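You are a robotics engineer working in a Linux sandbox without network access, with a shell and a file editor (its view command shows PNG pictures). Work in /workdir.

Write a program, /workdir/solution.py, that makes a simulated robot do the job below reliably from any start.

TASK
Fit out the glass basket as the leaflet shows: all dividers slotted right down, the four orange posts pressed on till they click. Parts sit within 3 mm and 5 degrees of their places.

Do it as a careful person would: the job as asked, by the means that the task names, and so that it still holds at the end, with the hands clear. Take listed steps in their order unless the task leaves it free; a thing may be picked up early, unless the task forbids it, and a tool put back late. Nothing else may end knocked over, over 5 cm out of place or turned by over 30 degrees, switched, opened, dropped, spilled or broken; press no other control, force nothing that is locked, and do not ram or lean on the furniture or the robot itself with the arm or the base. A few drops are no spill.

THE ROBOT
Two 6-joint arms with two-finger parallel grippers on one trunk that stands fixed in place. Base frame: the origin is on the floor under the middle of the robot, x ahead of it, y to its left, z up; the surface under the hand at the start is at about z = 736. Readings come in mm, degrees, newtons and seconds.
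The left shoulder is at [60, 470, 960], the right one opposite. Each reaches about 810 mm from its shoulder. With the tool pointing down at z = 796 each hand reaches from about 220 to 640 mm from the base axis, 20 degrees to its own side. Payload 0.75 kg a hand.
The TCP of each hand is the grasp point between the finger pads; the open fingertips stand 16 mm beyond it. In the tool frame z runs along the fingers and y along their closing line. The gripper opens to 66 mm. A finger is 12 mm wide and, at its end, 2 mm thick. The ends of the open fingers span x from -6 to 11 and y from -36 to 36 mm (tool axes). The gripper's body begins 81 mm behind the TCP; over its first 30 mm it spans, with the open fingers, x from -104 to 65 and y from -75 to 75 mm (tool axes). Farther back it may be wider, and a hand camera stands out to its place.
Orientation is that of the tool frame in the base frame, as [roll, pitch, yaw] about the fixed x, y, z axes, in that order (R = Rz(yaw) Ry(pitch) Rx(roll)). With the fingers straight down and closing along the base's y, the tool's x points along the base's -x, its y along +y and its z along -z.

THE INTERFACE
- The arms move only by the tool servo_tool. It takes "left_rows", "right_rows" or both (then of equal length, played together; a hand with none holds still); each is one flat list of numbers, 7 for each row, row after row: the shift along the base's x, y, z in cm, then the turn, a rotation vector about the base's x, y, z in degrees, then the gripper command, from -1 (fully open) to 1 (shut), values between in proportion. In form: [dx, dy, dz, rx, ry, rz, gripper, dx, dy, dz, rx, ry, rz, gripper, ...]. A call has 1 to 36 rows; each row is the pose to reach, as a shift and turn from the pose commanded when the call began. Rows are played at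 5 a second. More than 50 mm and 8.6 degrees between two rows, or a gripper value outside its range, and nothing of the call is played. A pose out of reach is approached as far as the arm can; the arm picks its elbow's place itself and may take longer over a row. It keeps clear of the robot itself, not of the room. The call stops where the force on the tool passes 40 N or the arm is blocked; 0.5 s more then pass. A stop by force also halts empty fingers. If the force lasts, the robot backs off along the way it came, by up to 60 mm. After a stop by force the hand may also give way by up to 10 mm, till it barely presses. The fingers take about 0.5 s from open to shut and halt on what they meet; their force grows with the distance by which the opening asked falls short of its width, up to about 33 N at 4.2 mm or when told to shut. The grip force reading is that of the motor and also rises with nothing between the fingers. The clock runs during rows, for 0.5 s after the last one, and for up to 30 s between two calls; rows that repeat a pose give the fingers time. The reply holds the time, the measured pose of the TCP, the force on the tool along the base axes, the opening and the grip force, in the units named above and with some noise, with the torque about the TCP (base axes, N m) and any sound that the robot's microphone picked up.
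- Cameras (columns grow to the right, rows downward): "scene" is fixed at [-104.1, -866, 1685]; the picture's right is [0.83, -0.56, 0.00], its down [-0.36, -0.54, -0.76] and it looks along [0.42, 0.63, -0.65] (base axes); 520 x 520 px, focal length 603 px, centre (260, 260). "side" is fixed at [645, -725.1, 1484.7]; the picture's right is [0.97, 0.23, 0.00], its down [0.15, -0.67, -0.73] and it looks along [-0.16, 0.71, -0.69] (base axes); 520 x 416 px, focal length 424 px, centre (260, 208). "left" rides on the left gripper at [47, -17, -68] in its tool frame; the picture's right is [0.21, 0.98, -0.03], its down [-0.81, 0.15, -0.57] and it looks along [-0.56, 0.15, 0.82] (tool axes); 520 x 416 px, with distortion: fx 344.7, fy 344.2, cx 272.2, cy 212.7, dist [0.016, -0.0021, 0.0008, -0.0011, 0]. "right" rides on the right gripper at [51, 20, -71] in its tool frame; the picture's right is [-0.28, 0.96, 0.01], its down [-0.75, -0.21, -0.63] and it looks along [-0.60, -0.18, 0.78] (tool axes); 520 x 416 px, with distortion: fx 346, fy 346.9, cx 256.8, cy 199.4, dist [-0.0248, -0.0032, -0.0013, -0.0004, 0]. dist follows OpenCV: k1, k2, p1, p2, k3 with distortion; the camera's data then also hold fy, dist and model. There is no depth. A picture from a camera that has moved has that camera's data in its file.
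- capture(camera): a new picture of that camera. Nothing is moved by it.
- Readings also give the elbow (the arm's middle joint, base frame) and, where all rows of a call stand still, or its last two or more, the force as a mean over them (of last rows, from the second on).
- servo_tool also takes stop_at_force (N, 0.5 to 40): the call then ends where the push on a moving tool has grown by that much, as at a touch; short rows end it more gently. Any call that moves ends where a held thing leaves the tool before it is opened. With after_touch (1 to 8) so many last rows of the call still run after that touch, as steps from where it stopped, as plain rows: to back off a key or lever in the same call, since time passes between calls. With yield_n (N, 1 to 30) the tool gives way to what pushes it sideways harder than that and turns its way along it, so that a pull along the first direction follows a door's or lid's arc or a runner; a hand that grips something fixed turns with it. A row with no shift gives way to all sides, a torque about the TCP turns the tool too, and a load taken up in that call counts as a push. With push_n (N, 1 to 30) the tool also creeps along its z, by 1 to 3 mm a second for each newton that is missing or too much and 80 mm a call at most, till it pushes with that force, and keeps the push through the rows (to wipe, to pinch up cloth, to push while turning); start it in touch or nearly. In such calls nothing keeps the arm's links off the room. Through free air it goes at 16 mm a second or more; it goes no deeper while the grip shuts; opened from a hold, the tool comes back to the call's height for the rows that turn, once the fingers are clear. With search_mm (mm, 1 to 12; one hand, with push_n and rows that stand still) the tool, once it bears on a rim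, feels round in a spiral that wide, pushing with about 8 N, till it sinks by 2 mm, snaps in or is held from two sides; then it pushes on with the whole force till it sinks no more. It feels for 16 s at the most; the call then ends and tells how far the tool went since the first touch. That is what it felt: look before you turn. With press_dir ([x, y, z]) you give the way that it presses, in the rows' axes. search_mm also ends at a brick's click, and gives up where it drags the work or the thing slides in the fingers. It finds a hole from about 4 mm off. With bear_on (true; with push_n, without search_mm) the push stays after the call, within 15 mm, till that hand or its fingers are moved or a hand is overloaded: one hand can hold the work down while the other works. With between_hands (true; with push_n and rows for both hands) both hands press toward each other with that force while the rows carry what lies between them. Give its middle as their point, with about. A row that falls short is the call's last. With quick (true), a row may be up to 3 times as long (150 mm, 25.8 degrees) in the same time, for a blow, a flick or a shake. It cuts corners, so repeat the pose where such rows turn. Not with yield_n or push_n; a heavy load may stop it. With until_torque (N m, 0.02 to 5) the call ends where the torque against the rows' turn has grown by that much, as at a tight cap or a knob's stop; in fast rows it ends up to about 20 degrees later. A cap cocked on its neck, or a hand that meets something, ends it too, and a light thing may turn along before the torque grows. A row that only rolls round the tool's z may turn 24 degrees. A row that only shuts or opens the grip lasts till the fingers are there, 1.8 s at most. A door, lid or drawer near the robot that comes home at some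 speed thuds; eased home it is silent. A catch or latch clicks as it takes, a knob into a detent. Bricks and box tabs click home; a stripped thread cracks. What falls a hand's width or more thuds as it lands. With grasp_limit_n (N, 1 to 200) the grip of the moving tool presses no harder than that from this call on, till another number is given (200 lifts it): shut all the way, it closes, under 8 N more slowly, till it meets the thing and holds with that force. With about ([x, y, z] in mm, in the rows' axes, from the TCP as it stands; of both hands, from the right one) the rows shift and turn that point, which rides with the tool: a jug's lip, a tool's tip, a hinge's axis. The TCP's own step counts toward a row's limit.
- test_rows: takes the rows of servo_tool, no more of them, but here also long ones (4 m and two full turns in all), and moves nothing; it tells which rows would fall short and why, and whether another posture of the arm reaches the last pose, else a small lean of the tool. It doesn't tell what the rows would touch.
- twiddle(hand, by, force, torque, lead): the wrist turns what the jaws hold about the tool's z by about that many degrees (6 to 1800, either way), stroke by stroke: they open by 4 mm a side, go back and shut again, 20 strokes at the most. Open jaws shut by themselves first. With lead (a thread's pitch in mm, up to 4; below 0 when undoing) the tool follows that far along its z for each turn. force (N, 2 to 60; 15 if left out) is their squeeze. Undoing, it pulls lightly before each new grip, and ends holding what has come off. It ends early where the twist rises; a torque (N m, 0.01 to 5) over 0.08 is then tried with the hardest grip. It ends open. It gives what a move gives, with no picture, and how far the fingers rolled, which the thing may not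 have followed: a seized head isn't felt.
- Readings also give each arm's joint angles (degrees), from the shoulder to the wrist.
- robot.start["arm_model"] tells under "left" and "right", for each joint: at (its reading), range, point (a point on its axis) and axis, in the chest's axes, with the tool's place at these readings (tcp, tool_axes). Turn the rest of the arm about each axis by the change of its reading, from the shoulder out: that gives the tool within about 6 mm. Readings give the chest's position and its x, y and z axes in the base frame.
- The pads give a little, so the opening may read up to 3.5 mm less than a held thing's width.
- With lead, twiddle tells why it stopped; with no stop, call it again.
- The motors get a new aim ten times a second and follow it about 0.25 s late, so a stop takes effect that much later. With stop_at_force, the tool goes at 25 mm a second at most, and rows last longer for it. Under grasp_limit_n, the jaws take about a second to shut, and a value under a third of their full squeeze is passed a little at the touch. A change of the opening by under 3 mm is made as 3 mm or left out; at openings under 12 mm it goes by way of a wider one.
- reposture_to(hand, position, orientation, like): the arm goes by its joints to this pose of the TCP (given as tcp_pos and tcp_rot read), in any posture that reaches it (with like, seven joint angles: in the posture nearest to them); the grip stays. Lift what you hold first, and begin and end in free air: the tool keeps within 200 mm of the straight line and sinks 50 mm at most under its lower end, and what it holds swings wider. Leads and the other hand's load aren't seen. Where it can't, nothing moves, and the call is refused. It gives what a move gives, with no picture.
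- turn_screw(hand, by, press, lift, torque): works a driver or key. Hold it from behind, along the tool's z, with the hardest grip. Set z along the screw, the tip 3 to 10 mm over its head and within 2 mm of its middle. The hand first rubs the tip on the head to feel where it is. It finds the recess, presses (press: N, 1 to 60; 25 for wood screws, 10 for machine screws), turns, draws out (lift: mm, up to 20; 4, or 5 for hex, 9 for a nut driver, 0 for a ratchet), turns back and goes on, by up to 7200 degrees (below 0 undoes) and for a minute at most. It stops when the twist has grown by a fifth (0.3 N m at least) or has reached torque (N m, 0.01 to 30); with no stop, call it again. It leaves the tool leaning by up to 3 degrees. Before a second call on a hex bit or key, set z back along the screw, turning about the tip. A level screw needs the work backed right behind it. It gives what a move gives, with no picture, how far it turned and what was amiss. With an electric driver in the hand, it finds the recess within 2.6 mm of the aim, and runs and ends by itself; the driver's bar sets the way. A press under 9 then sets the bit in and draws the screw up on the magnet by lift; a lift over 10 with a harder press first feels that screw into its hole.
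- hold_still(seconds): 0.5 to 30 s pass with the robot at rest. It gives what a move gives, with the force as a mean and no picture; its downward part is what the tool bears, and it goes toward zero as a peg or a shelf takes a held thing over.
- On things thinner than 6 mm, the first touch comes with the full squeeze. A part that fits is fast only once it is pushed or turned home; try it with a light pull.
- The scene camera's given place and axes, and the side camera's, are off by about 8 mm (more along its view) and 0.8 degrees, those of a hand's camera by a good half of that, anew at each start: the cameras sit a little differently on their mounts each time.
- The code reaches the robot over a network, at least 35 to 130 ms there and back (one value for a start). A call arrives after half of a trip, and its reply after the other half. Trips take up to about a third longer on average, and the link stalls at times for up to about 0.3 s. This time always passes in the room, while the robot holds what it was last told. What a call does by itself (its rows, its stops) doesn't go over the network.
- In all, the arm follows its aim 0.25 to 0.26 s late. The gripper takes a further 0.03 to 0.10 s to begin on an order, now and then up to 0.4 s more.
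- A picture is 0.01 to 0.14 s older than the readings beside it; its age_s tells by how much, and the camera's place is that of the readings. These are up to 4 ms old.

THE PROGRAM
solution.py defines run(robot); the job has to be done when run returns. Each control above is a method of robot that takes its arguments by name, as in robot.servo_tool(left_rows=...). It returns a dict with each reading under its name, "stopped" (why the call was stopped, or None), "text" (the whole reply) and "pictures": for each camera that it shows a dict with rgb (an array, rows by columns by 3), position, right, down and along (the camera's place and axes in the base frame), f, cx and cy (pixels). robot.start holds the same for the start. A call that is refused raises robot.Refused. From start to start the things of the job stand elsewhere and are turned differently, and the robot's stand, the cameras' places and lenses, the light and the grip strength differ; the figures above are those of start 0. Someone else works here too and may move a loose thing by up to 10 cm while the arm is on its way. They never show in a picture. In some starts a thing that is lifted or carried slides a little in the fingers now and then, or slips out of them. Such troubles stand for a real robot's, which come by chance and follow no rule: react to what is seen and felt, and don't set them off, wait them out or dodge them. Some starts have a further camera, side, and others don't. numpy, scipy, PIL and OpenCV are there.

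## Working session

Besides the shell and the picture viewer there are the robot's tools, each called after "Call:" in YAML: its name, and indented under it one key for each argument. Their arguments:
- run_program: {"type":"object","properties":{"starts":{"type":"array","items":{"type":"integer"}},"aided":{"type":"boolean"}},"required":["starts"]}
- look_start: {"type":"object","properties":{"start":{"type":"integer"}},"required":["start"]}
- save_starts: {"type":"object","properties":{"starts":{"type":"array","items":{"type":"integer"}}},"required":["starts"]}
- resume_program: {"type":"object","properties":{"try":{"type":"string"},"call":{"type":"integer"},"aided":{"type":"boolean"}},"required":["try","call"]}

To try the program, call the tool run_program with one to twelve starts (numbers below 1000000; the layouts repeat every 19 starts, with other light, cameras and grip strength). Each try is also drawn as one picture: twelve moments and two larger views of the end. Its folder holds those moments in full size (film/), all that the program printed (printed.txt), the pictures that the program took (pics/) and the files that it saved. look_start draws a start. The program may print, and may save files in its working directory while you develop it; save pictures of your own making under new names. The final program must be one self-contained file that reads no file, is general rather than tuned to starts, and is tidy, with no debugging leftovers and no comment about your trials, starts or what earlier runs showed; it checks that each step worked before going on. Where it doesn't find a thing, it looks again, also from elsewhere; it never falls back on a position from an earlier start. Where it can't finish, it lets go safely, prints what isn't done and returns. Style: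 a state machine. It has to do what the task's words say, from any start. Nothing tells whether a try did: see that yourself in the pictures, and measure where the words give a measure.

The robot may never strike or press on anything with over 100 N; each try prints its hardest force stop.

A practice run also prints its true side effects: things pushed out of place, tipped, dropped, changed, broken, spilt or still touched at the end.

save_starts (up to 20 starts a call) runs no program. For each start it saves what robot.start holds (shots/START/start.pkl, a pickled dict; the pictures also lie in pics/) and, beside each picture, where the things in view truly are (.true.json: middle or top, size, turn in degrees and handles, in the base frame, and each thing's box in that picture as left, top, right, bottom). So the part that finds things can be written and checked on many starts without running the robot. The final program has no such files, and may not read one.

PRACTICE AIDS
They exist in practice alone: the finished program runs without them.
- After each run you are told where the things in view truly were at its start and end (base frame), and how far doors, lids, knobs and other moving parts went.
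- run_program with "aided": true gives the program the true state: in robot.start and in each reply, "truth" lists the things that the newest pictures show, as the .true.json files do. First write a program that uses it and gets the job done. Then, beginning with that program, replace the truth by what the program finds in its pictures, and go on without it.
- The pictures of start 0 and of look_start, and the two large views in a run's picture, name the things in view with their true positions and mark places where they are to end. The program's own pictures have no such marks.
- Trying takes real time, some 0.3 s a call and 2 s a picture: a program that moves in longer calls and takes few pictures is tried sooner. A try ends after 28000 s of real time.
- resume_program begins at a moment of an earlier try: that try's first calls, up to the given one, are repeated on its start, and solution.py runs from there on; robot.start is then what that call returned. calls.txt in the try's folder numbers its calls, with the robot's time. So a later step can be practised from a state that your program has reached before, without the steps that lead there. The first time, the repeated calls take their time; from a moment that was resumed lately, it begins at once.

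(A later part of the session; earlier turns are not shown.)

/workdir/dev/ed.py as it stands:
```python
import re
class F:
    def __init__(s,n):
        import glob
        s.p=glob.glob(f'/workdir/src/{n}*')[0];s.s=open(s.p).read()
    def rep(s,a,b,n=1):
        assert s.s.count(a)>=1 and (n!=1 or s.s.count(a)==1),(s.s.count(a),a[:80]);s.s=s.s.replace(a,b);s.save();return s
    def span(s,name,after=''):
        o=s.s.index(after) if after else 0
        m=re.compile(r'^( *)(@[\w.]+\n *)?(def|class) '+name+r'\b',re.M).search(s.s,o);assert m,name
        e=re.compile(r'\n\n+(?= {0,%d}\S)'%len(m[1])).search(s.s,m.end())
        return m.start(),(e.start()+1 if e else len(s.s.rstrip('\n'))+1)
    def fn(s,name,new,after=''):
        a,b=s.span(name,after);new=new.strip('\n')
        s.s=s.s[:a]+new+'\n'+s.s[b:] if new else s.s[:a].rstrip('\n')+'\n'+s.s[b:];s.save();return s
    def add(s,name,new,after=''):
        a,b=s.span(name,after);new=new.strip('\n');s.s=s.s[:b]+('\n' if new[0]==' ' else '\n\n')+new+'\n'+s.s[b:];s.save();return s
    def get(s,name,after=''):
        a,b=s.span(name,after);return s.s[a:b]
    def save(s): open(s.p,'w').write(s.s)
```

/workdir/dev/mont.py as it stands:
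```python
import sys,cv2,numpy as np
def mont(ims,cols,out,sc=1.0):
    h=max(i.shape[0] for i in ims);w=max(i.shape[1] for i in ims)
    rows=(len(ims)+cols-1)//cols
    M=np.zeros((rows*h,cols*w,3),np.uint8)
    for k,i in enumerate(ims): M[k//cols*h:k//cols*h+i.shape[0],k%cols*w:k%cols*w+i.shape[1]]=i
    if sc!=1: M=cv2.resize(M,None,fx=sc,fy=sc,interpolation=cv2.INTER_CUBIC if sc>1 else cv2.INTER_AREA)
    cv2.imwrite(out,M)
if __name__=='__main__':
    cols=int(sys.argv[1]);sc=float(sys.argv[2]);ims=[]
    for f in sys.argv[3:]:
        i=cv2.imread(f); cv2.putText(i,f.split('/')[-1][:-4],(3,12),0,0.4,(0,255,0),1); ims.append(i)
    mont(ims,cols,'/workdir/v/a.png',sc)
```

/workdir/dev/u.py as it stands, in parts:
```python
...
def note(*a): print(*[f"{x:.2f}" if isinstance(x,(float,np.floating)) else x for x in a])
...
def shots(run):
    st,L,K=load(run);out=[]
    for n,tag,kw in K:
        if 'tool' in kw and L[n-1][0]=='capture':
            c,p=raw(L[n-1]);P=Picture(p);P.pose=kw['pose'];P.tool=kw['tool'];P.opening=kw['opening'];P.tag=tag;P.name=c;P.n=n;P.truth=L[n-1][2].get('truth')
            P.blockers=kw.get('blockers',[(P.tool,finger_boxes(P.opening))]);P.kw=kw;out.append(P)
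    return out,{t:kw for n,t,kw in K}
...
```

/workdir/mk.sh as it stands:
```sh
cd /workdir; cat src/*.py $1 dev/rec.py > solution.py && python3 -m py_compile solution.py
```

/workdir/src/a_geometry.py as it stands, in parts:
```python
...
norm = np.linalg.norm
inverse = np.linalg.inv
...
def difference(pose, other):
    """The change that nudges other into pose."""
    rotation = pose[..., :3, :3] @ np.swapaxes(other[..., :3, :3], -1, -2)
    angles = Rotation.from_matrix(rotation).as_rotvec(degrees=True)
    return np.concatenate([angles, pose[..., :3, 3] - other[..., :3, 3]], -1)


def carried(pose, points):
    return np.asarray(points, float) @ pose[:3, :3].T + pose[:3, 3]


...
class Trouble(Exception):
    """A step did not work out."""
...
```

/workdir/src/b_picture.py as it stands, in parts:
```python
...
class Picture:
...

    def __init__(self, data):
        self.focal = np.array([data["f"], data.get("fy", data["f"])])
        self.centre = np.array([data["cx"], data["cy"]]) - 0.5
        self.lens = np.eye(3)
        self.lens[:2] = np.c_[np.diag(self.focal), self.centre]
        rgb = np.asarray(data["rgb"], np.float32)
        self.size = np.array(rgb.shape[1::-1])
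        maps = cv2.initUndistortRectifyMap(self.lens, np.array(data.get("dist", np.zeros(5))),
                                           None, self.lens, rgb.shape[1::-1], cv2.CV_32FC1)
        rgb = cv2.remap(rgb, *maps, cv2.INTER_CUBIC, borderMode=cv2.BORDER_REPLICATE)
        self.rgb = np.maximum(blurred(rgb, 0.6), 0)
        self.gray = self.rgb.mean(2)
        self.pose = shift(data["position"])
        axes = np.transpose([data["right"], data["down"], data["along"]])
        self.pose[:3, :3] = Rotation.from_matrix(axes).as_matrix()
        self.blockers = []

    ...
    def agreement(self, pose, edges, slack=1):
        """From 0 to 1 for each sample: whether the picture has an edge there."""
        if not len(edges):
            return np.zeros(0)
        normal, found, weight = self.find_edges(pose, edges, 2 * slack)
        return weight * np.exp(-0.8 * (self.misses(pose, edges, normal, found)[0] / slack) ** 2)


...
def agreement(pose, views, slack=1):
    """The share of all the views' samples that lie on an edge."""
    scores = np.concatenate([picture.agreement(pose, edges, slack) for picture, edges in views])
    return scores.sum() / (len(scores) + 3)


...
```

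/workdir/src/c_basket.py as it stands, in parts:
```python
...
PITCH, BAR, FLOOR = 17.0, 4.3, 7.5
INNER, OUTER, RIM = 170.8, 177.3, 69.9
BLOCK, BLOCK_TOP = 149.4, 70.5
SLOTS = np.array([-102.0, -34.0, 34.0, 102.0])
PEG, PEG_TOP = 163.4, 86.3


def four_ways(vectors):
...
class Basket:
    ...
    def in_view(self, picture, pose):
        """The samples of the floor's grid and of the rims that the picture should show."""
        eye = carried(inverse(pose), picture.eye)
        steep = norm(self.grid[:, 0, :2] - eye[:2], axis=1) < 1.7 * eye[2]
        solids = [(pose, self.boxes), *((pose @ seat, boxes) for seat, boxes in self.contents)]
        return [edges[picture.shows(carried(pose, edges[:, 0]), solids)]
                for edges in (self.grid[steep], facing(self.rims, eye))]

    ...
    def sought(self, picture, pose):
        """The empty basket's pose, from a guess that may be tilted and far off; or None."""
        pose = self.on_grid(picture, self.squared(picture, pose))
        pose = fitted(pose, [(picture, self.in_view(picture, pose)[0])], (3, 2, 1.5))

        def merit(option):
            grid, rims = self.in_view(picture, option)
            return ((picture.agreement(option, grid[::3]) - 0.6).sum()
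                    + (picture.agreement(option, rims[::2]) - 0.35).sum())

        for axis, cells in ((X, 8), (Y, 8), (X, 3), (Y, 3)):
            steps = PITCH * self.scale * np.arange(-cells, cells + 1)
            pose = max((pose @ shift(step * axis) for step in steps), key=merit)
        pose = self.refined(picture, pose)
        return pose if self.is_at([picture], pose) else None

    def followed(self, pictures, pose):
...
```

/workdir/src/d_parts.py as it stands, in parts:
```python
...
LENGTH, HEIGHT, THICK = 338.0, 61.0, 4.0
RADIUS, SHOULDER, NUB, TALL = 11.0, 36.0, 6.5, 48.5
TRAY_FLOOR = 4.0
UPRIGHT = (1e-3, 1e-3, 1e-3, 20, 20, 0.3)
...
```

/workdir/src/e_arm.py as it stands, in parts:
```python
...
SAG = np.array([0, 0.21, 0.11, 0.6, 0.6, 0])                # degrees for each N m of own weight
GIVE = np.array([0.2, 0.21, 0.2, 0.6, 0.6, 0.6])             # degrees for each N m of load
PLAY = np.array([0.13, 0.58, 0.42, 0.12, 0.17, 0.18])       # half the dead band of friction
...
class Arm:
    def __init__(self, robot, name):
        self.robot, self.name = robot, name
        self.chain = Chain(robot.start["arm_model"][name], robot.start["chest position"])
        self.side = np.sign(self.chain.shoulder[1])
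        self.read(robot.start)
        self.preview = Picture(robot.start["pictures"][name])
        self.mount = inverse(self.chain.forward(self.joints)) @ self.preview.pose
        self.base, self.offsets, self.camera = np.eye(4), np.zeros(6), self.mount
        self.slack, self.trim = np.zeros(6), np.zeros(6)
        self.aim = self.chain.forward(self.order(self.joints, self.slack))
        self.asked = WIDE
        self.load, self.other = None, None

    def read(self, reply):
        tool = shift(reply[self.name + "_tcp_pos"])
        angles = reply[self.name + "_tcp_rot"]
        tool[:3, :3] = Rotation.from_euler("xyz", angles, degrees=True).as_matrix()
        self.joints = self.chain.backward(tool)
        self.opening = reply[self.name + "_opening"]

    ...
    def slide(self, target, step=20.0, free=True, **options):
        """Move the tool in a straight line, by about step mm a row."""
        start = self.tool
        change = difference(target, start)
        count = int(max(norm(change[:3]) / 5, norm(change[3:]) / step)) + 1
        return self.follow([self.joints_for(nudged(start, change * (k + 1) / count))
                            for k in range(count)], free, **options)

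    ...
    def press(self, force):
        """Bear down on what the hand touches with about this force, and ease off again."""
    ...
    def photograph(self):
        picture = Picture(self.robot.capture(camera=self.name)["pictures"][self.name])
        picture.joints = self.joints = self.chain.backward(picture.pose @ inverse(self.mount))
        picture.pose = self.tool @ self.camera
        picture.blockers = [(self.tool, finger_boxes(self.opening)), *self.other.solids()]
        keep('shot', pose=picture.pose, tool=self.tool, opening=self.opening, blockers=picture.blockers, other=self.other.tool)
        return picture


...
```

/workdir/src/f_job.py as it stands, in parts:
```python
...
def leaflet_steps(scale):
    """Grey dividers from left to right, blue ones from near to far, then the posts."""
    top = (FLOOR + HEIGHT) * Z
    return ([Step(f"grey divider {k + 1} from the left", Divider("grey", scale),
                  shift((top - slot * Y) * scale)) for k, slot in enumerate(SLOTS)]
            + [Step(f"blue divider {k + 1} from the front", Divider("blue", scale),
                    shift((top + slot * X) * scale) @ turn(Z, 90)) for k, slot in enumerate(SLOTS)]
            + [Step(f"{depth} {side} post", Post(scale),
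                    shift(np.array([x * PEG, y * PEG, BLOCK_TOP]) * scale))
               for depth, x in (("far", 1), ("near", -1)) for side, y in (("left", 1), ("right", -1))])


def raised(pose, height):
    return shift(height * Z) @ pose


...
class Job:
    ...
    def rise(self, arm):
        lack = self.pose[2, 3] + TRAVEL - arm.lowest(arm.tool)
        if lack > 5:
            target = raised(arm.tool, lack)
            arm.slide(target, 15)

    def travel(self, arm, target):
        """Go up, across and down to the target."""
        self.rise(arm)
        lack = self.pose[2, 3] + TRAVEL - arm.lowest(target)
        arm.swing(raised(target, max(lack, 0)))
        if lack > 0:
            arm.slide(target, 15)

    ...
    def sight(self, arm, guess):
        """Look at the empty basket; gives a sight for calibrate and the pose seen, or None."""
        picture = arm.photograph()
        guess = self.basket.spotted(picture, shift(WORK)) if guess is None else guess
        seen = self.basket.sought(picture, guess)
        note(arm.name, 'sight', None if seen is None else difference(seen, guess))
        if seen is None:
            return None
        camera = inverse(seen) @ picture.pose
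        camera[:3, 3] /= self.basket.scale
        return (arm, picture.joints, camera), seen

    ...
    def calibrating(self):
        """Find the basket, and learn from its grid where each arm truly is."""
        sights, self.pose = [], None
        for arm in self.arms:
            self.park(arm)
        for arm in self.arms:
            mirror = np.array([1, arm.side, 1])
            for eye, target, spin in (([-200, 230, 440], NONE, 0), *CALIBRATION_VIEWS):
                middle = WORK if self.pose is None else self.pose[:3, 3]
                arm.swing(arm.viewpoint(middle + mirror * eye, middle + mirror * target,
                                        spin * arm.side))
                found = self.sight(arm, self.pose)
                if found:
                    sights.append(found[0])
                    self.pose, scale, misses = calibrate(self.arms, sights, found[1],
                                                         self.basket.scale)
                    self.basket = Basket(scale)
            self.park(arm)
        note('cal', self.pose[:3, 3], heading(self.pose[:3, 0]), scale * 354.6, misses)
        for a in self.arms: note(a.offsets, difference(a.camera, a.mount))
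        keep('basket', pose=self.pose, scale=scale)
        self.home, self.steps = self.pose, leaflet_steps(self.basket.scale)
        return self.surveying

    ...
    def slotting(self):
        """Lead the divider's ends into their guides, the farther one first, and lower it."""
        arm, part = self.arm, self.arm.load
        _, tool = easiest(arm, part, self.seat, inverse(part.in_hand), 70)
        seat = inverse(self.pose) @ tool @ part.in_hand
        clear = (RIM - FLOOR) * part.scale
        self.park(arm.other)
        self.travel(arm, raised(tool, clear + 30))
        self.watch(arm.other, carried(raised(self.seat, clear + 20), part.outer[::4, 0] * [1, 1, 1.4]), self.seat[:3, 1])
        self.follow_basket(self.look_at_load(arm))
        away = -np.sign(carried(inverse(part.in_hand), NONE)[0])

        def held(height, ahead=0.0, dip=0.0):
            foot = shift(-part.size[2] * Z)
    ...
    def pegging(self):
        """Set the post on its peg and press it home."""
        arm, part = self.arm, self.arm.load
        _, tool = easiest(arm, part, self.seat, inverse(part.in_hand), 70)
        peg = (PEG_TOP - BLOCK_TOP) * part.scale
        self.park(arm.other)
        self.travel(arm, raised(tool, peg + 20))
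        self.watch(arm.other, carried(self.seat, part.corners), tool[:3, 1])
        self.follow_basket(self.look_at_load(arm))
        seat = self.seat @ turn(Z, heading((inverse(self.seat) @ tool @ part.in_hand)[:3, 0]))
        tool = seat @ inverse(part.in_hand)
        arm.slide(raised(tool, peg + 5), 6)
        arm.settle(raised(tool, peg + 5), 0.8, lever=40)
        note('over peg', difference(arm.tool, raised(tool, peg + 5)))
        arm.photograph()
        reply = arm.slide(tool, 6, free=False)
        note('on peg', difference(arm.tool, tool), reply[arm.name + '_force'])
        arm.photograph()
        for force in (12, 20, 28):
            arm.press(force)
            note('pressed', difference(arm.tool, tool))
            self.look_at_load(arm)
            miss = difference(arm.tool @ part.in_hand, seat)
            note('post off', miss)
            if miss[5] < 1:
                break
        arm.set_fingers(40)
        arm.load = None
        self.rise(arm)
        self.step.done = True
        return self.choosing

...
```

```bash
cd /workdir && cp solution.py v/sol_009.py; grep -v -e sight -e '\] basket' runs/009_start0/notes.txt | sed -n '/blue divider 3/,/far right/p' | cut -c1-170; sed -n '/near left/,/near right/p' runs/009_start7/notes.txt | cut -c1-200; tail -1 runs/009_start7/notes.txt
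```

```text
[206] ==== blue divider 3 from the front
[206] plan 3.59 right [-67.87   0.    -8.86] 15.00 [ 587.81 -315.13  801.28]
[210] divider followed 0.60 [ 0.    0.   -0.04  2.98  0.5   0.01]
[214] at part [-0.07  0.3   0.1  -0.37  0.49 -0.31]
[215] shut 3.10 [0.03 0.2  0.12 0.66 0.26 0.43]
[217] carry strain 2.35
[217] meet [400.     0.   966.54] 0 0 [131.76  -0.    -6.  ] -35.00 70.19
[221] in fingers [0.84 0.76 0.54] 213 18 [ 0.01 -0.61 -0.02 -3.8  -0.39  0.23]
[221] in fingers [0.84 0.76 0.54] 213 18 [ 0.01 -0.61 -0.02 -3.81 -0.39  0.23]
[221] in fingers [0.13 0.64 0.52] 209 19 [ 0.05 -0.62  0.06 12.57 -0.09  0.69]
[225] taken 3.10 [-0.03 -0.05  0.19 -0.1   0.19 -0.97]
[233] in fingers [0.83 0.85 0.  ] 205 0 [ 0.06 -0.15 -0.04 -0.41  0.26 -0.16]
[233] is_at [(302, 0.94), (72, 0.93), (80, 0.55)]
[234] over slot [-0.07 -0.07 -0.08 -0.98  0.49 -1.1 ]
[235] entered [ 0.06  0.22 -0.    0.07 -1.26  1.63]
[237] in fingers [0.79 0.79 0.  ] 213 0 [ 0.1  -0.1  -0.02  0.01  0.26 -0.41]
[237] corners [-1.47  0.6  51.84 -1.47  0.86 52.22]
[238] down [-0.06  0.36 -0.06 -0.3  -1.62  0.92] [-2.6, 2.4, 6.9]
[243] seated 0.85 [ 0.   -0.14  0.09 -0.    0.12  0.89]
[243] ==== blue divider 4 from the front
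[243] slide basket [ -0.     0.     0.24 -66.87  -1.59  -0.  ] left 0.05
[252] wall 7.00
[253] slid [ 0.32 -0.48  0.25  6.3   2.52 -4.39]
[258] off goal [-0.    0.   -0.02  6.21  1.04 -0.  ]
[258] ==== blue divider 4 from the front
[258] plan 3.93 right [-67.87   0.    -8.86] 15.00 [ 590.24 -369.96  801.36]
[262] divider followed 0.57 [-0.   -0.    0.    0.98  0.39  0.01]
[265] at part [-0.16 -0.09 -0.01  0.38 -0.65 -0.71]
[266] shut 3.10 [ 0.05 -0.17 -0.17  0.6   0.52 -0.57]
[268] carry strain 2.48
[268] meet [400.     0.   966.54] 0 0 [131.76  -0.    -6.  ] -35.00 69.54
[273] in fingers [0.84 0.81 0.46] 214 20 [-0.03 -0.1  -0.04 -0.96 -0.43  0.63]
[273] in fingers [0.84 0.8  0.46] 214 20 [-0.04 -0.1  -0.03 -0.98 -0.43  0.62]
[282] taken 3.10 [-0.03 -0.04  0.11 -0.3   0.6   0.71]
[290] in fingers [0.88 0.81 0.  ] 210 0 [ 0.04 -0.23 -0.03 -0.4   0.18 -1.21]
[292] over slot [ 0.15 -0.08 -0.06  1.08  0.04  0.66]
[293] entered [ 0.2  -0.33 -0.16  0.52 -1.42  1.44]
[295] in fingers [0.79 0.57 0.  ] 209 0 [ 0.23 -0.3  -0.07  0.19  0.27  0.17]
[295] corners [-1.23  0.4  50.52 -1.24 -0.17 52.64]
[296] down [-0.23  0.14  0.04  0.41 -1.1   1.86] [-3.8, 2.1, 6.0]
[301] seated 0.91 [-0.   -0.18 -0.04 -0.   -0.46  1.05]
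[301] ==== far left post
[301] plan 0.61 left [ 0.49  0.   29.59] 40.00 [636.75 420.38 740.66]
[305] post followed [0.89] [0.   0.   0.   2.75 2.36 0.04]
[308] at part [-0.13  0.11  0.2   0.28  0.72  0.28]
[309] shut 20.30 [-0.13  0.11  0.2   0.28  0.72  0.28]
[311] carry strain 0.30
[316] in fingers [0.91 0.87] [ 0.01 -0.58  0.   -4.36 -0.22  1.16]
[319] over peg [ 0.12  0.09  0.01  0.02 -0.51  0.18]
[321] on peg [-0.35 -0.94  0.15  2.94 -1.14  8.65] [2.5, -2.2, 5.7]
[323] press 12 [ 0.    7.99  4.82 -0.25  1.44 -0.  ] lag [ 0.19  3.52  1.35 -1.09  1.41  0.79] moved [-0.04 -0.4  -0.22  0.1   0.02 -0.46]
[323]   force [10.2, -8.0, 19.0] [0.12, 0.11, 0.1] [ -2.01 -13.98 -10.93   0.27  -4.18  -0.02]
[324] pressed [-0.26 -1.25 -0.05  2.72 -1.44  8.67]
[326] in fingers [0.91 0.81] [ 0.03  0.63 -0.   -2.72 -0.19  2.03]
[326] post off [-0.08 -0.7   0.    0.46 -1.31 10.61]
[327] REPLY {'heard': 'snap'}
[327] press 20 [ 0.   13.31  8.04 -0.42  2.41 -0.  ] lag [ 0.12  2.49  1.25 -0.28  1.02  0.12] moved [ 0.36  0.89  0.15 -2.94  1.24 -7.19]
[327]   force [4.2, -2.3, 11.7] [-0.12, -0.21, 0.0] [-0.26 -8.58 -6.22  0.25 -2.37 -0.04]
[328] pressed [ 0.13 -0.32  0.16 -0.59 -0.77  1.78]
[330] in fingers [0.91 0.81] [ 0.   -0.38 -0.    1.36  0.07 -0.94]
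[330] post off [ 0.25 -0.15  0.27 -1.85 -0.7   2.67]
[331] press 28 [ 0.   18.54 11.13 -0.6   3.28 -0.  ] lag [-0.02  3.95  2.13 -0.33  1.89 -0.11] moved [ 0.05  0.06 -0.15 -0.11  0.96 -0.17]
[331]   force [11.7, -5.8, 19.0] [-0.08, -0.22, -0.05] [ -0.4  -14.43 -11.41   0.55  -4.5    0.03]
[332] pressed [ 0.2  -0.33  0.12 -1.09 -0.59  1.59]
[334] in fingers [0.91 0.81] [ 0.   -0.3   0.    0.1   0.01 -0.04]
[334] post off [ 0.28 -0.42  0.21 -2.17 -0.39  2.5 ]
[336] ==== far right post
[348] ==== near left post
[348] plan 0.15 left [ 1.93  0.   28.95] 25.00 [333.45 334.14 748.17]
[352] post followed [0.96] [-0.   -0.   -0.    0.11  0.97  0.1 ]
[354] at part [-0.15  0.04  0.06 -0.4  -0.5  -0.1 ]
[355] shut 21.10 [-0.15  0.13  0.12 -0.4  -0.49 -0.4 ]
[357] carry strain 0.02
[362] in fingers [0.91 0.91] [-0.1  -1.1   0.    0.41  0.13  0.26]
[362] is_at [(17, 0.48), (134, 0.96), (214, 0.78)]
[362] is_at [(17, 0.48), (134, 0.96), (214, 0.77)]
[362] is_at [(87, 0.93), (217, 0.6)]
[362] basket [-0.03 68.04  5.02]
[367] over peg [ 0.19 -0.21  0.   -0.36 -0.43 -0.23]
[369] on peg [-0.02  0.16 -0.02 -0.07  0.19  0.23] [-0.3, -0.2, 3.7]
[371] press 12 [ 0.    4.93  3.32 -0.45  0.41 -0.  ] lag [ 0.09  2.07  0.98 -0.18  0.32 -0.45] moved [-0.03 -0.2  -0.26  0.38 -0.13 -0.68]
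[371]   force [0.9, -2.5, 12.0] [0.05, -0.14, -0.08] [-0.53 -5.28 -4.37  0.64 -0.94  0.11]
[372] pressed [-0.2   0.19 -0.1   0.12 -0.12  0.2 ]
[374] in fingers [0.88 0.89] [ 0.05  0.81 -0.    0.06  0.05  0.07]
[374] post off [-0.06  0.97 -0.01 -0.15 -0.15  0.42]
[376] ==== near right post
[428] real 576.55 cpu 38.20
```

```bash
cd /workdir && python3 - <<'EOF'
exec(open('/workdir/dev/ed.py').read())
b=F('b')
b.rep('def __init__(self, data):','def __init__(self, data, balance=1):').rep('rgb = np.asarray(data["rgb"], np.float32)','rgb = (np.asarray(data["rgb"], float) * balance).astype(np.float32)')
c=F('c')
c.rep('''PEG, PEG_TOP = 163.4, 86.3
''','''PEG, PEG_TOP = 163.4, 86.3
BEIGE = np.array([1.11, 1.04, 0.85])        # each camera is balanced to show the rim like this
''')
c.fn('is_at','''
    def rim_tints(self, picture, pose, rims):
        """The colours on the rim beside its samples, each scaled to a mean of 1."""
        if not len(rims):
            return np.zeros((0, 3))
        points = rims[:, 0].copy()
        points[:, :2] *= (INNER + OUTER) / 2 * self.scale / np.abs(points[:, :2]).max(1)[:, None]
        colours = picture.colours(carried(pose, points)) + 1
        return colours / colours.mean(1, keepdims=True)

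    def is_at(self, pictures, pose):
        """Whether the grid, and beige rims of both directions, are where the pose has them."""
        groups = []
        for picture in pictures:
            grid, rims = self.in_view(picture, pose)
            beige = norm(self.rim_tints(picture, pose, rims) - BEIGE, axis=1) < 0.11
            scores = picture.agreement(pose, rims) * beige
            lengthwise = np.abs(rims[:, 1, 0]) > 0.5
            groups.append([picture.agreement(pose, grid), scores[lengthwise], scores[~lengthwise]])
        grid, *rims = (np.concatenate(group) for group in zip(*groups))
        if min(g.sum() / (len(g) + 10) for g in rims) < 0.62: note('is_at', [(len(g), round(float(g.mean()), 2)) for g in (grid, *rims) if len(g)])
        return (grid.sum() > 0.5 * len(grid) - 20
                and all(scores.sum() > 0.45 * (len(scores) + 10) for scores in rims))
''')
c.rep('''        return pose if self.is_at([picture], pose) else None
''','''        scores = [agreement(pose, [(picture, edges)]) for edges in self.in_view(picture, pose)]
        return pose if min(scores) > 0.7 else None
''')
e=F('e')
e.rep('''["pictures"][self.name])
        picture.joints''','''["pictures"][self.name], self.balance)
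        picture.joints''').rep('''        self.load, self.other = None, None
''','''        self.load, self.other = None, None
        self.balance = np.ones(3)
''').rep('[0.2, 0.21, 0.2, 0.6, 0.6, 0.6])  ','[0.2, 0.27, 0.19, 0.6, 0.42, 0.6])')
e.rep("other=self.other.tool)","other=self.other.tool, balance=self.balance)")
f=F('f')
f.rep('''        camera = inverse(seen) @ picture.pose
''','''        tints = self.basket.rim_tints(picture, seen, self.basket.in_view(picture, seen)[1])
        arm.balance = arm.balance * (BEIGE / np.median(tints, 0)) ** 0.5
        camera = inverse(seen) @ picture.pose
''')
f.rep("note(a.offsets, difference(a.camera, a.mount))","note(a.offsets, difference(a.camera, a.mount), a.balance)")
f.rep("top = (FLOOR + HEIGHT) * Z","top = (DIVIDER_SEAT + HEIGHT) * Z").rep("y * PEG, BLOCK_TOP]","y * PEG, POST_SEAT]").rep("(RIM - FLOOR)","(RIM - DIVIDER_SEAT)").rep("(PEG_TOP - BLOCK_TOP)","(PEG_TOP - POST_SEAT)")
F('d').rep("TRAY_FLOOR = 4.0","TRAY_FLOOR, DIVIDER_SEAT, POST_SEAT = 4.0, 8.3, 72.3")
f.rep('''        reply = arm.slide(tool, 6, free=False)
        note('on peg\'''','''        reply = arm.slide(raised(tool, 6), 6, free=False)
        note('on peg\'''')
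f.rep('''        for force in (12, 20, 28):
            arm.press(force)
''','''        for force in (20, 28, 36):
            clicked = "snap" in arm.press(force).get("heard", "")
''').rep('''            if miss[5] < 1:
                break
''','''            if clicked:
                break
        else:
            raise Trouble("the post did not click")
''').rep('''        self.rise(arm)
        self.step.done = True
''','''        self.rise(arm)
        self.basket.contents.append((self.step.seat, part.boxes))
        self.step.done = True
''')
EOF
sed -i "s/P=Picture(p);P.pose=kw/P=Picture(p,kw.get('balance',1));P.pose=kw/" dev/u.py; sh mk.sh
```

```text
(no output)
```

Call:
run_program:
  starts: [1,2,3,4,5,6,8,9]
  aided: true

```text
start 1: the program ran to its end; ended at 157 s after 76 calls; force stops 0; side effects: glassrack low3 is still touched; picture: runs/010_start1/film.png
truly, at the start (base frame, mm): beige glass basket middle [532.0, -30.0, 789.0], turned -105.0 degrees; grey divider middle [570.0, 358.0, 781.0], turned 164.0 degrees; blue divider middle [542.0, 261.0, 781.0], turned 165.0 degrees; grey divider middle [556.0, 310.0, 781.0], turned 164.0 degrees; blue divider middle [414.0, -303.0, 781.0], turned 175.0 degrees; grey divider middle [416.0, -267.0, 781.0], turned -4.0 degrees; blue divider middle [410.0, -353.0, 781.0], turned 175.0 degrees; grey divider middle [529.0, 213.0, 781.0], turned 164.0 degrees; blue divider middle [406.0, -403.0, 781.0], turned 175.0 degrees; orange stacking post middle [438.0, 317.0, 775.0], turned 41.0 degrees; orange stacking post middle [313.0, -318.0, 775.0], turned 29.0 degrees; orange stacking post middle [661.0, 254.0, 775.0], turned 21.0 degrees; orange stacking post middle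 [542.0, -339.0, 775.0], turned -31.0 degrees; black drain tray middle [412.0, -328.0, 760.0], turned -95.0 degrees
truly, at the end (base frame, mm): beige glass basket middle [532.0, -30.0, 789.0], turned -105.0 degrees; grey divider middle [570.0, 358.0, 781.0], turned 164.0 degrees; blue divider middle [542.0, 261.0, 781.0], turned 165.0 degrees; grey divider middle [556.0, 310.0, 781.0], turned 164.0 degrees; blue divider middle [414.0, -303.0, 781.0], turned 175.0 degrees; grey divider middle [416.0, -267.0, 781.0], turned -4.0 degrees; blue divider middle [410.0, -353.0, 781.0], turned 175.0 degrees; grey divider middle [387.0, 361.0, 960.0], turned 166.0 degrees; blue divider middle [406.0, -403.0, 781.0], turned 175.0 degrees; orange stacking post middle [438.0, 317.0, 775.0], turned 41.0 degrees; orange stacking post middle [313.0, -318.0, 775.0], turned 29.0 degrees; orange stacking post middle [661.0, 254.0, 775.0], turned 21.0 degrees; orange stacking post middle [542.0, -339.0, 775.0], turned -31.0 degrees; black drain tray middle [412.0, -328.0, 760.0], turned -95.0 degrees; new white cartridge middle [465.0, -577.0, 786.0], turned -102.0 degrees; black drain tray middle [549.0, 286.0, 760.0], turned -106.0 degrees
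slotting: the basket is not in sight
Not done: grey divider 1 from the left

start 2: the program ran to its end; ended at 191 s after 104 calls; force stops 0; side effects: glassrack low2 is still touched; picture: runs/010_start2/film.png
truly, at the start (base frame, mm): beige glass basket middle [469.0, -5.0, 775.0], turned -78.0 degrees; grey divider middle [411.0, 424.0, 766.0], turned -176.0 degrees; blue divider middle [559.0, -220.0, 766.0], turned -166.0 degrees; grey divider middle [415.0, 368.0, 766.0], turned -176.0 degrees; blue divider middle [575.0, -275.0, 766.0], turned -164.0 degrees; grey divider middle [419.0, 313.0, 766.0], turned -176.0 degrees; blue divider middle [590.0, -362.0, 766.0], turned -163.0 degrees; grey divider middle [422.0, 258.0, 766.0], turned -176.0 degrees; blue divider middle [603.0, -394.0, 766.0], turned -164.0 degrees; orange stacking post middle [288.0, 332.0, 760.0], turned -158.0 degrees; orange stacking post middle [468.0, -348.0, 760.0], turned -14.0 degrees; orange stacking post middle [545.0, 350.0, 760.0], turned -116.0 degrees; orange stacking post middle [703.0, -299.0, 760.0], turned -149.0 degrees; black drain tray middle [580.0, -313.0, 744.0], turned -74.0 degrees; black drain tray middle [417.0, 341.0, 744.0], turned -86.0 degrees
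truly, at the end (base frame, mm): beige glass basket middle [469.0, -5.0, 775.0], turned -78.0 degrees; grey divider middle [411.0, 424.0, 766.0], turned -176.0 degrees; blue divider middle [559.0, -220.0, 766.0], turned -166.0 degrees; grey divider middle [415.0, 368.0, 766.0], turned -176.0 degrees; blue divider middle [575.0, -275.0, 766.0], turned -164.0 degrees; grey divider middle [405.0, 356.0, 970.0], turned 165.0 degrees; blue divider middle [590.0, -362.0, 766.0], turned -163.0 degrees; grey divider middle [447.0, 95.0, 771.0], turned -168.0 degrees; blue divider middle [603.0, -394.0, 766.0], turned -164.0 degrees; orange stacking post middle [288.0, 332.0, 760.0], turned -158.0 degrees; orange stacking post middle [468.0, -348.0, 760.0], turned -14.0 degrees; orange stacking post middle [545.0, 350.0, 760.0], turned -116.0 degrees; orange stacking post middle [703.0, -299.0, 760.0], turned -149.0 degrees; black drain tray middle [417.0, 341.0, 744.0], turned -86.0 degrees; black drain tray middle [580.0, -313.0, 744.0], turned -74.0 degrees; new white cartridge middle [668.0, -489.0, 768.0], turned -78.0 degrees
slotting: the basket is not in sight
Not done: grey divider 2 from the left

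start 3: the program ran to its end; ended at 390 s after 244 calls; force stops 0; side effects: none; picture: runs/010_start3/film.png
truly, at the start (base frame, mm): beige glass basket middle [548.0, 9.0, 791.0], turned -95.0 degrees; grey divider middle [556.0, 462.0, 782.0], turned -169.0 degrees; blue divider middle [534.0, -253.0, 782.0], turned 176.0 degrees; grey divider middle [557.0, 406.0, 782.0], turned -179.0 degrees; blue divider middle [531.0, -308.0, 782.0], turned 176.0 degrees; grey divider middle [558.0, 350.0, 782.0], turned -179.0 degrees; blue divider middle [527.0, -364.0, 782.0], turned 176.0 degrees; grey divider middle [559.0, 294.0, 782.0], turned -179.0 degrees; blue divider middle [522.0, -431.0, 782.0], turned 177.0 degrees; orange stacking post middle [428.0, 375.0, 776.0], turned 138.0 degrees; orange stacking post middle [413.0, -330.0, 776.0], turned 114.0 degrees; orange stacking post middle [687.0, 380.0, 776.0], turned -92.0 degrees; orange stacking post middle [658.0, -345.0, 776.0], turned 58.0 degrees; black drain tray middle [529.0, -336.0, 759.0], turned -94.0 degrees; black drain tray middle [558.0, 378.0, 759.0], turned -89.0 degrees
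truly, at the end (base frame, mm): beige glass basket middle [548.0, 9.0, 791.0], turned -95.0 degrees; grey divider middle [540.0, -94.0, 786.0], turned -5.0 degrees; blue divider middle [445.0, 17.0, 786.0], turned -95.0 degrees; grey divider middle [546.0, -25.0, 786.0], turned 175.0 degrees; blue divider middle [514.0, 13.0, 786.0], turned -95.0 degrees; grey divider middle [551.0, 44.0, 786.0], turned 175.0 degrees; blue divider middle [524.0, -364.0, 782.0], turned 176.0 degrees; grey divider middle [557.0, 113.0, 786.0], turned 175.0 degrees; blue divider middle [522.0, -431.0, 782.0], turned 177.0 degrees; orange stacking post middle [429.0, 375.0, 776.0], turned 138.0 degrees; orange stacking post middle [413.0, -330.0, 776.0], turned 114.0 degrees; orange stacking post middle [687.0, 380.0, 776.0], turned -92.0 degrees; orange stacking post middle [658.0, -345.0, 776.0], turned 58.0 degrees; black drain tray middle [529.0, -336.0, 759.0], turned -94.0 degrees; black drain tray middle [558.0, 378.0, 759.0], turned -89.0 degrees; new white cartridge middle [608.0, -517.0, 784.0], turned -93.0 degrees
picking: the right arm stopped short
Not done: blue divider 3 from the front

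start 4: the program ran to its end; ended at 153 s after 81 calls; force stops 0; side effects: glassrack low3 is still touched; picture: runs/010_start4/film.png
truly, at the start (base frame, mm): beige glass basket middle [437.0, 17.0, 790.0], turned -84.0 degrees; grey divider middle [475.0, -218.0, 781.0], turned -176.0 degrees; blue divider middle [479.0, -251.0, 781.0], turned 7.0 degrees; grey divider middle [484.0, -325.0, 781.0], turned 4.0 degrees; blue divider middle [420.0, 384.0, 781.0], turned -5.0 degrees; grey divider middle [424.0, 451.0, 781.0], turned -4.0 degrees; blue divider middle [488.0, -379.0, 781.0], turned 5.0 degrees; grey divider middle [410.0, 276.0, 781.0], turned 174.0 degrees; blue divider middle [415.0, 330.0, 781.0], turned -5.0 degrees; orange stacking post middle [305.0, 367.0, 775.0], turned -11.0 degrees; orange stacking post middle [344.0, -309.0, 775.0], turned -87.0 degrees; orange stacking post middle [542.0, 344.0, 775.0], turned 167.0 degrees; orange stacking post middle [602.0, -282.0, 775.0], turned 1.0 degrees; black drain tray middle [482.0, -298.0, 759.0], turned -85.0 degrees; new white cartridge middle [590.0, -474.0, 784.0], turned -85.0 degrees; red cross handle middle [622.0, -595.0, 842.0], turned -85.0 degrees
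truly, at the end (base frame, mm): beige glass basket middle [437.0, 18.0, 790.0], turned -84.0 degrees; grey divider middle [475.0, -218.0, 781.0], turned -176.0 degrees; blue divider middle [479.0, -251.0, 781.0], turned 7.0 degrees; grey divider middle [484.0, -325.0, 781.0], turned 4.0 degrees; blue divider middle [420.0, 384.0, 781.0], turned -5.0 degrees; grey divider middle [424.0, 451.0, 781.0], turned -4.0 degrees; blue divider middle [488.0, -379.0, 781.0], turned 5.0 degrees; grey divider middle [410.0, 356.0, 977.0], turned 165.0 degrees; blue divider middle [415.0, 330.0, 781.0], turned -5.0 degrees; orange stacking post middle [305.0, 367.0, 775.0], turned -11.0 degrees; orange stacking post middle [344.0, -309.0, 775.0], turned -87.0 degrees; orange stacking post middle [542.0, 344.0, 775.0], turned 167.0 degrees; orange stacking post middle [602.0, -282.0, 775.0], turned 1.0 degrees; black drain tray middle [418.0, 357.0, 759.0], turned -96.0 degrees; black drain tray middle [482.0, -298.0, 759.0], turned -85.0 degrees; new white cartridge middle [590.0, -474.0, 784.0], turned -85.0 degrees
slotting: the basket is not in sight
Not done: grey divider 1 from the left

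start 5: the program ran to its end; ended at 374 s after 209 calls; force stops 0; side effects: glassrack high1 is still touched; picture: runs/010_start5/film.png
truly, at the start (base frame, mm): beige glass basket middle [432.0, 110.0, 783.0], turned -163.0 degrees; grey divider middle [361.0, 484.0, 775.0], turned -159.0 degrees; blue divider middle [486.0, -156.0, 775.0], turned -164.0 degrees; grey divider middle [370.0, 452.0, 775.0], turned -161.0 degrees; blue divider middle [500.0, -204.0, 775.0], turned -164.0 degrees; grey divider middle [387.0, 404.0, 775.0], turned -161.0 degrees; blue divider middle [522.0, -264.0, 775.0], turned -168.0 degrees; grey divider middle [403.0, 357.0, 775.0], turned -161.0 degrees; blue divider middle [528.0, -300.0, 775.0], turned -172.0 degrees; orange stacking post middle [268.0, 389.0, 769.0], turned 39.0 degrees; orange stacking post middle [395.0, -260.0, 769.0], turned 32.0 degrees; orange stacking post middle [488.0, 466.0, 769.0], turned -69.0 degrees; orange stacking post middle [590.0, -204.0, 769.0], turned 41.0 degrees; black drain tray middle [507.0, -228.0, 755.0], turned -74.0 degrees; black drain tray middle [378.0, 428.0, 755.0], turned -71.0 degrees; new white cartridge middle [628.0, -374.0, 780.0], turned -77.0 degrees
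truly, at the end (base frame, mm): beige glass basket middle [432.0, 110.0, 783.0], turned -163.0 degrees; grey divider middle [459.0, 21.0, 779.0], turned -163.0 degrees; blue divider middle [342.0, 84.0, 779.0], turned -73.0 degrees; grey divider middle [441.0, 80.0, 779.0], turned -163.0 degrees; blue divider middle [451.0, -338.0, 946.0], turned -165.0 degrees; grey divider middle [423.0, 140.0, 779.0], turned -163.0 degrees; blue divider middle [522.0, -264.0, 775.0], turned -168.0 degrees; grey divider middle [405.0, 200.0, 779.0], turned -163.0 degrees; blue divider middle [528.0, -300.0, 775.0], turned -172.0 degrees; orange stacking post middle [267.0, 391.0, 769.0], turned 39.0 degrees; orange stacking post middle [395.0, -260.0, 769.0], turned 32.0 degrees; orange stacking post middle [487.0, 467.0, 769.0], turned -70.0 degrees; orange stacking post middle [590.0, -204.0, 769.0], turned 41.0 degrees; black drain tray middle [377.0, 429.0, 755.0], turned -71.0 degrees; black drain tray middle [507.0, -228.0, 755.0], turned -74.0 degrees; new white cartridge middle [628.0, -374.0, 780.0], turned -77.0 degrees
slotting: the basket is not in sight
Not done: blue divider 2 from the front

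start 6: the program ran to its end; ended at 396 s after 221 calls; force stops 0; side effects: glassrack high1 is still touched; picture: runs/010_start6/film.png
truly, at the start (base frame, mm): beige glass basket middle [461.0, 61.0, 774.0], turned 7.0 degrees; grey divider middle [399.0, 539.0, 766.0], turned 12.0 degrees; blue divider middle [465.0, -190.0, 766.0], turned -172.0 degrees; grey divider middle [400.0, 489.0, 766.0], turned -172.0 degrees; blue divider middle [473.0, -245.0, 766.0], turned -172.0 degrees; grey divider middle [406.0, 428.0, 766.0], turned -177.0 degrees; blue divider middle [481.0, -300.0, 766.0], turned -172.0 degrees; grey divider middle [409.0, 372.0, 766.0], turned -177.0 degrees; blue divider middle [489.0, -356.0, 766.0], turned -172.0 degrees; orange stacking post middle [275.0, 448.0, 759.0], turned 147.0 degrees; orange stacking post middle [349.0, -292.0, 759.0], turned -76.0 degrees; orange stacking post middle [542.0, 470.0, 759.0], turned -63.0 degrees; orange stacking post middle [605.0, -254.0, 759.0], turned 156.0 degrees; black drain tray middle [404.0, 456.0, 743.0], turned -87.0 degrees; black drain tray middle [477.0, -273.0, 743.0], turned -82.0 degrees; leaflet middle [793.0, 101.0, 859.0], turned -84.0 degrees
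truly, at the end (base frame, mm): beige glass basket middle [461.0, 61.0, 774.0], turned 7.0 degrees; grey divider middle [473.0, -42.0, 770.0], turned -173.0 degrees; blue divider middle [358.0, 49.0, 770.0], turned -83.0 degrees; grey divider middle [465.0, 27.0, 770.0], turned -173.0 degrees; blue divider middle [404.0, -349.0, 967.0], turned -165.0 degrees; grey divider middle [457.0, 96.0, 770.0], turned -173.0 degrees; blue divider middle [481.0, -300.0, 766.0], turned -172.0 degrees; grey divider middle [449.0, 164.0, 770.0], turned -173.0 degrees; blue divider middle [489.0, -356.0, 766.0], turned -172.0 degrees; orange stacking post middle [275.0, 448.0, 759.0], turned 147.0 degrees; orange stacking post middle [349.0, -292.0, 759.0], turned -76.0 degrees; orange stacking post middle [542.0, 470.0, 759.0], turned -63.0 degrees; orange stacking post middle [605.0, -254.0, 759.0], turned 156.0 degrees; black drain tray middle [404.0, 456.0, 743.0], turned -87.0 degrees; black drain tray middle [477.0, -273.0, 743.0], turned -82.0 degrees; new white cartridge middle [588.0, -418.0, 767.0], turned -83.0 degrees
slotting: the basket is not in sight
Not done: blue divider 2 from the front

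start 8: the program ran to its end; ended at 512 s after 313 calls; force stops 0; side effects: none; picture: runs/010_start8/film.png
truly, at the start (base frame, mm): beige glass basket middle [496.0, 93.0, 775.0], turned -94.0 degrees; grey divider middle [429.0, 470.0, 767.0], turned 7.0 degrees; blue divider middle [474.0, -150.0, 767.0], turned 178.0 degrees; grey divider middle [429.0, 438.0, 767.0], turned -174.0 degrees; blue divider middle [474.0, -213.0, 767.0], turned 176.0 degrees; grey divider middle [435.0, 388.0, 767.0], turned -174.0 degrees; blue divider middle [470.0, -263.0, 767.0], turned 176.0 degrees; grey divider middle [439.0, 350.0, 767.0], turned -177.0 degrees; blue divider middle [467.0, -313.0, 767.0], turned 176.0 degrees; orange stacking post middle [317.0, 401.0, 761.0], turned 54.0 degrees; orange stacking post middle [356.0, -230.0, 761.0], turned 162.0 degrees; orange stacking post middle [547.0, 426.0, 761.0], turned -105.0 degrees; orange stacking post middle [588.0, -246.0, 761.0], turned 84.0 degrees; black drain tray middle [472.0, -238.0, 746.0], turned -94.0 degrees; black drain tray middle [432.0, 413.0, 746.0], turned -84.0 degrees
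truly, at the end (base frame, mm): beige glass basket middle [496.0, 94.0, 775.0], turned -94.0 degrees; grey divider middle [489.0, 1.0, 771.0], turned -4.0 degrees; blue divider middle [403.0, 100.0, 771.0], turned -94.0 degrees; grey divider middle [493.0, 63.0, 771.0], turned 176.0 degrees; blue divider middle [464.0, 96.0, 771.0], turned -94.0 degrees; grey divider middle [498.0, 125.0, 771.0], turned 176.0 degrees; blue divider middle [527.0, 92.0, 771.0], turned -94.0 degrees; grey divider middle [502.0, 187.0, 771.0], turned 176.0 degrees; blue divider middle [588.0, 88.0, 771.0], turned -94.0 degrees; orange stacking post middle [317.0, 401.0, 761.0], turned 54.0 degrees; orange stacking post middle [356.0, -230.0, 761.0], turned 162.0 degrees; orange stacking post middle [655.0, 233.0, 823.0], turned -166.0 degrees; orange stacking post middle [587.0, -246.0, 761.0], turned 84.0 degrees; black drain tray middle [432.0, 413.0, 746.0], turned -84.0 degrees; black drain tray middle [472.0, -238.0, 746.0], turned -94.0 degrees; new white cartridge middle [579.0, -403.0, 772.0], turned -85.0 degrees
picking: the part is no longer there
Not done: far right post

start 9: the program ran to its end; ended at 333 s after 195 calls; force stops 0; side effects: none; picture: runs/010_start9/film.png
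truly, at the start (base frame, mm): beige glass basket middle [419.0, 140.0, 775.0], turned -82.0 degrees; grey divider middle [379.0, 539.0, 766.0], turned -179.0 degrees; blue divider middle [507.0, -118.0, 766.0], turned 178.0 degrees; grey divider middle [381.0, 487.0, 766.0], turned -179.0 degrees; blue divider middle [505.0, -170.0, 766.0], turned 178.0 degrees; grey divider middle [382.0, 436.0, 766.0], turned -179.0 degrees; blue divider middle [504.0, -221.0, 766.0], turned 178.0 degrees; grey divider middle [383.0, 385.0, 766.0], turned -179.0 degrees; blue divider middle [502.0, -272.0, 766.0], turned 178.0 degrees; orange stacking post middle [262.0, 459.0, 761.0], turned -11.0 degrees; orange stacking post middle [376.0, -190.0, 761.0], turned 74.0 degrees; orange stacking post middle [500.0, 464.0, 761.0], turned 60.0 degrees; orange stacking post middle [624.0, -199.0, 761.0], turned -73.0 degrees; black drain tray middle [505.0, -195.0, 746.0], turned -92.0 degrees; black drain tray middle [381.0, 462.0, 746.0], turned -89.0 degrees
truly, at the end (base frame, mm): beige glass basket middle [419.0, 140.0, 775.0], turned -83.0 degrees; grey divider middle [432.0, 46.0, 770.0], turned -173.0 degrees; blue divider middle [325.0, 128.0, 770.0], turned -83.0 degrees; grey divider middle [424.0, 109.0, 770.0], turned -173.0 degrees; blue divider middle [505.0, -170.0, 766.0], turned 178.0 degrees; grey divider middle [416.0, 172.0, 770.0], turned -173.0 degrees; blue divider middle [504.0, -221.0, 766.0], turned 178.0 degrees; grey divider middle [408.0, 235.0, 770.0], turned -173.0 degrees; blue divider middle [502.0, -272.0, 766.0], turned 178.0 degrees; orange stacking post middle [262.0, 459.0, 761.0], turned -11.0 degrees; orange stacking post middle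 [376.0, -190.0, 761.0], turned 74.0 degrees; orange stacking post middle [500.0, 464.0, 761.0], turned 60.0 degrees; orange stacking post middle [624.0, -199.0, 761.0], turned -73.0 degrees; black drain tray middle [381.0, 462.0, 746.0], turned -89.0 degrees; new white cartridge middle [589.0, -399.0, 771.0], turned -82.0 degrees; black drain tray middle [505.0, -195.0, 746.0], turned -92.0 degrees
picking: the part is no longer there
Not done: blue divider 2 from the front
```

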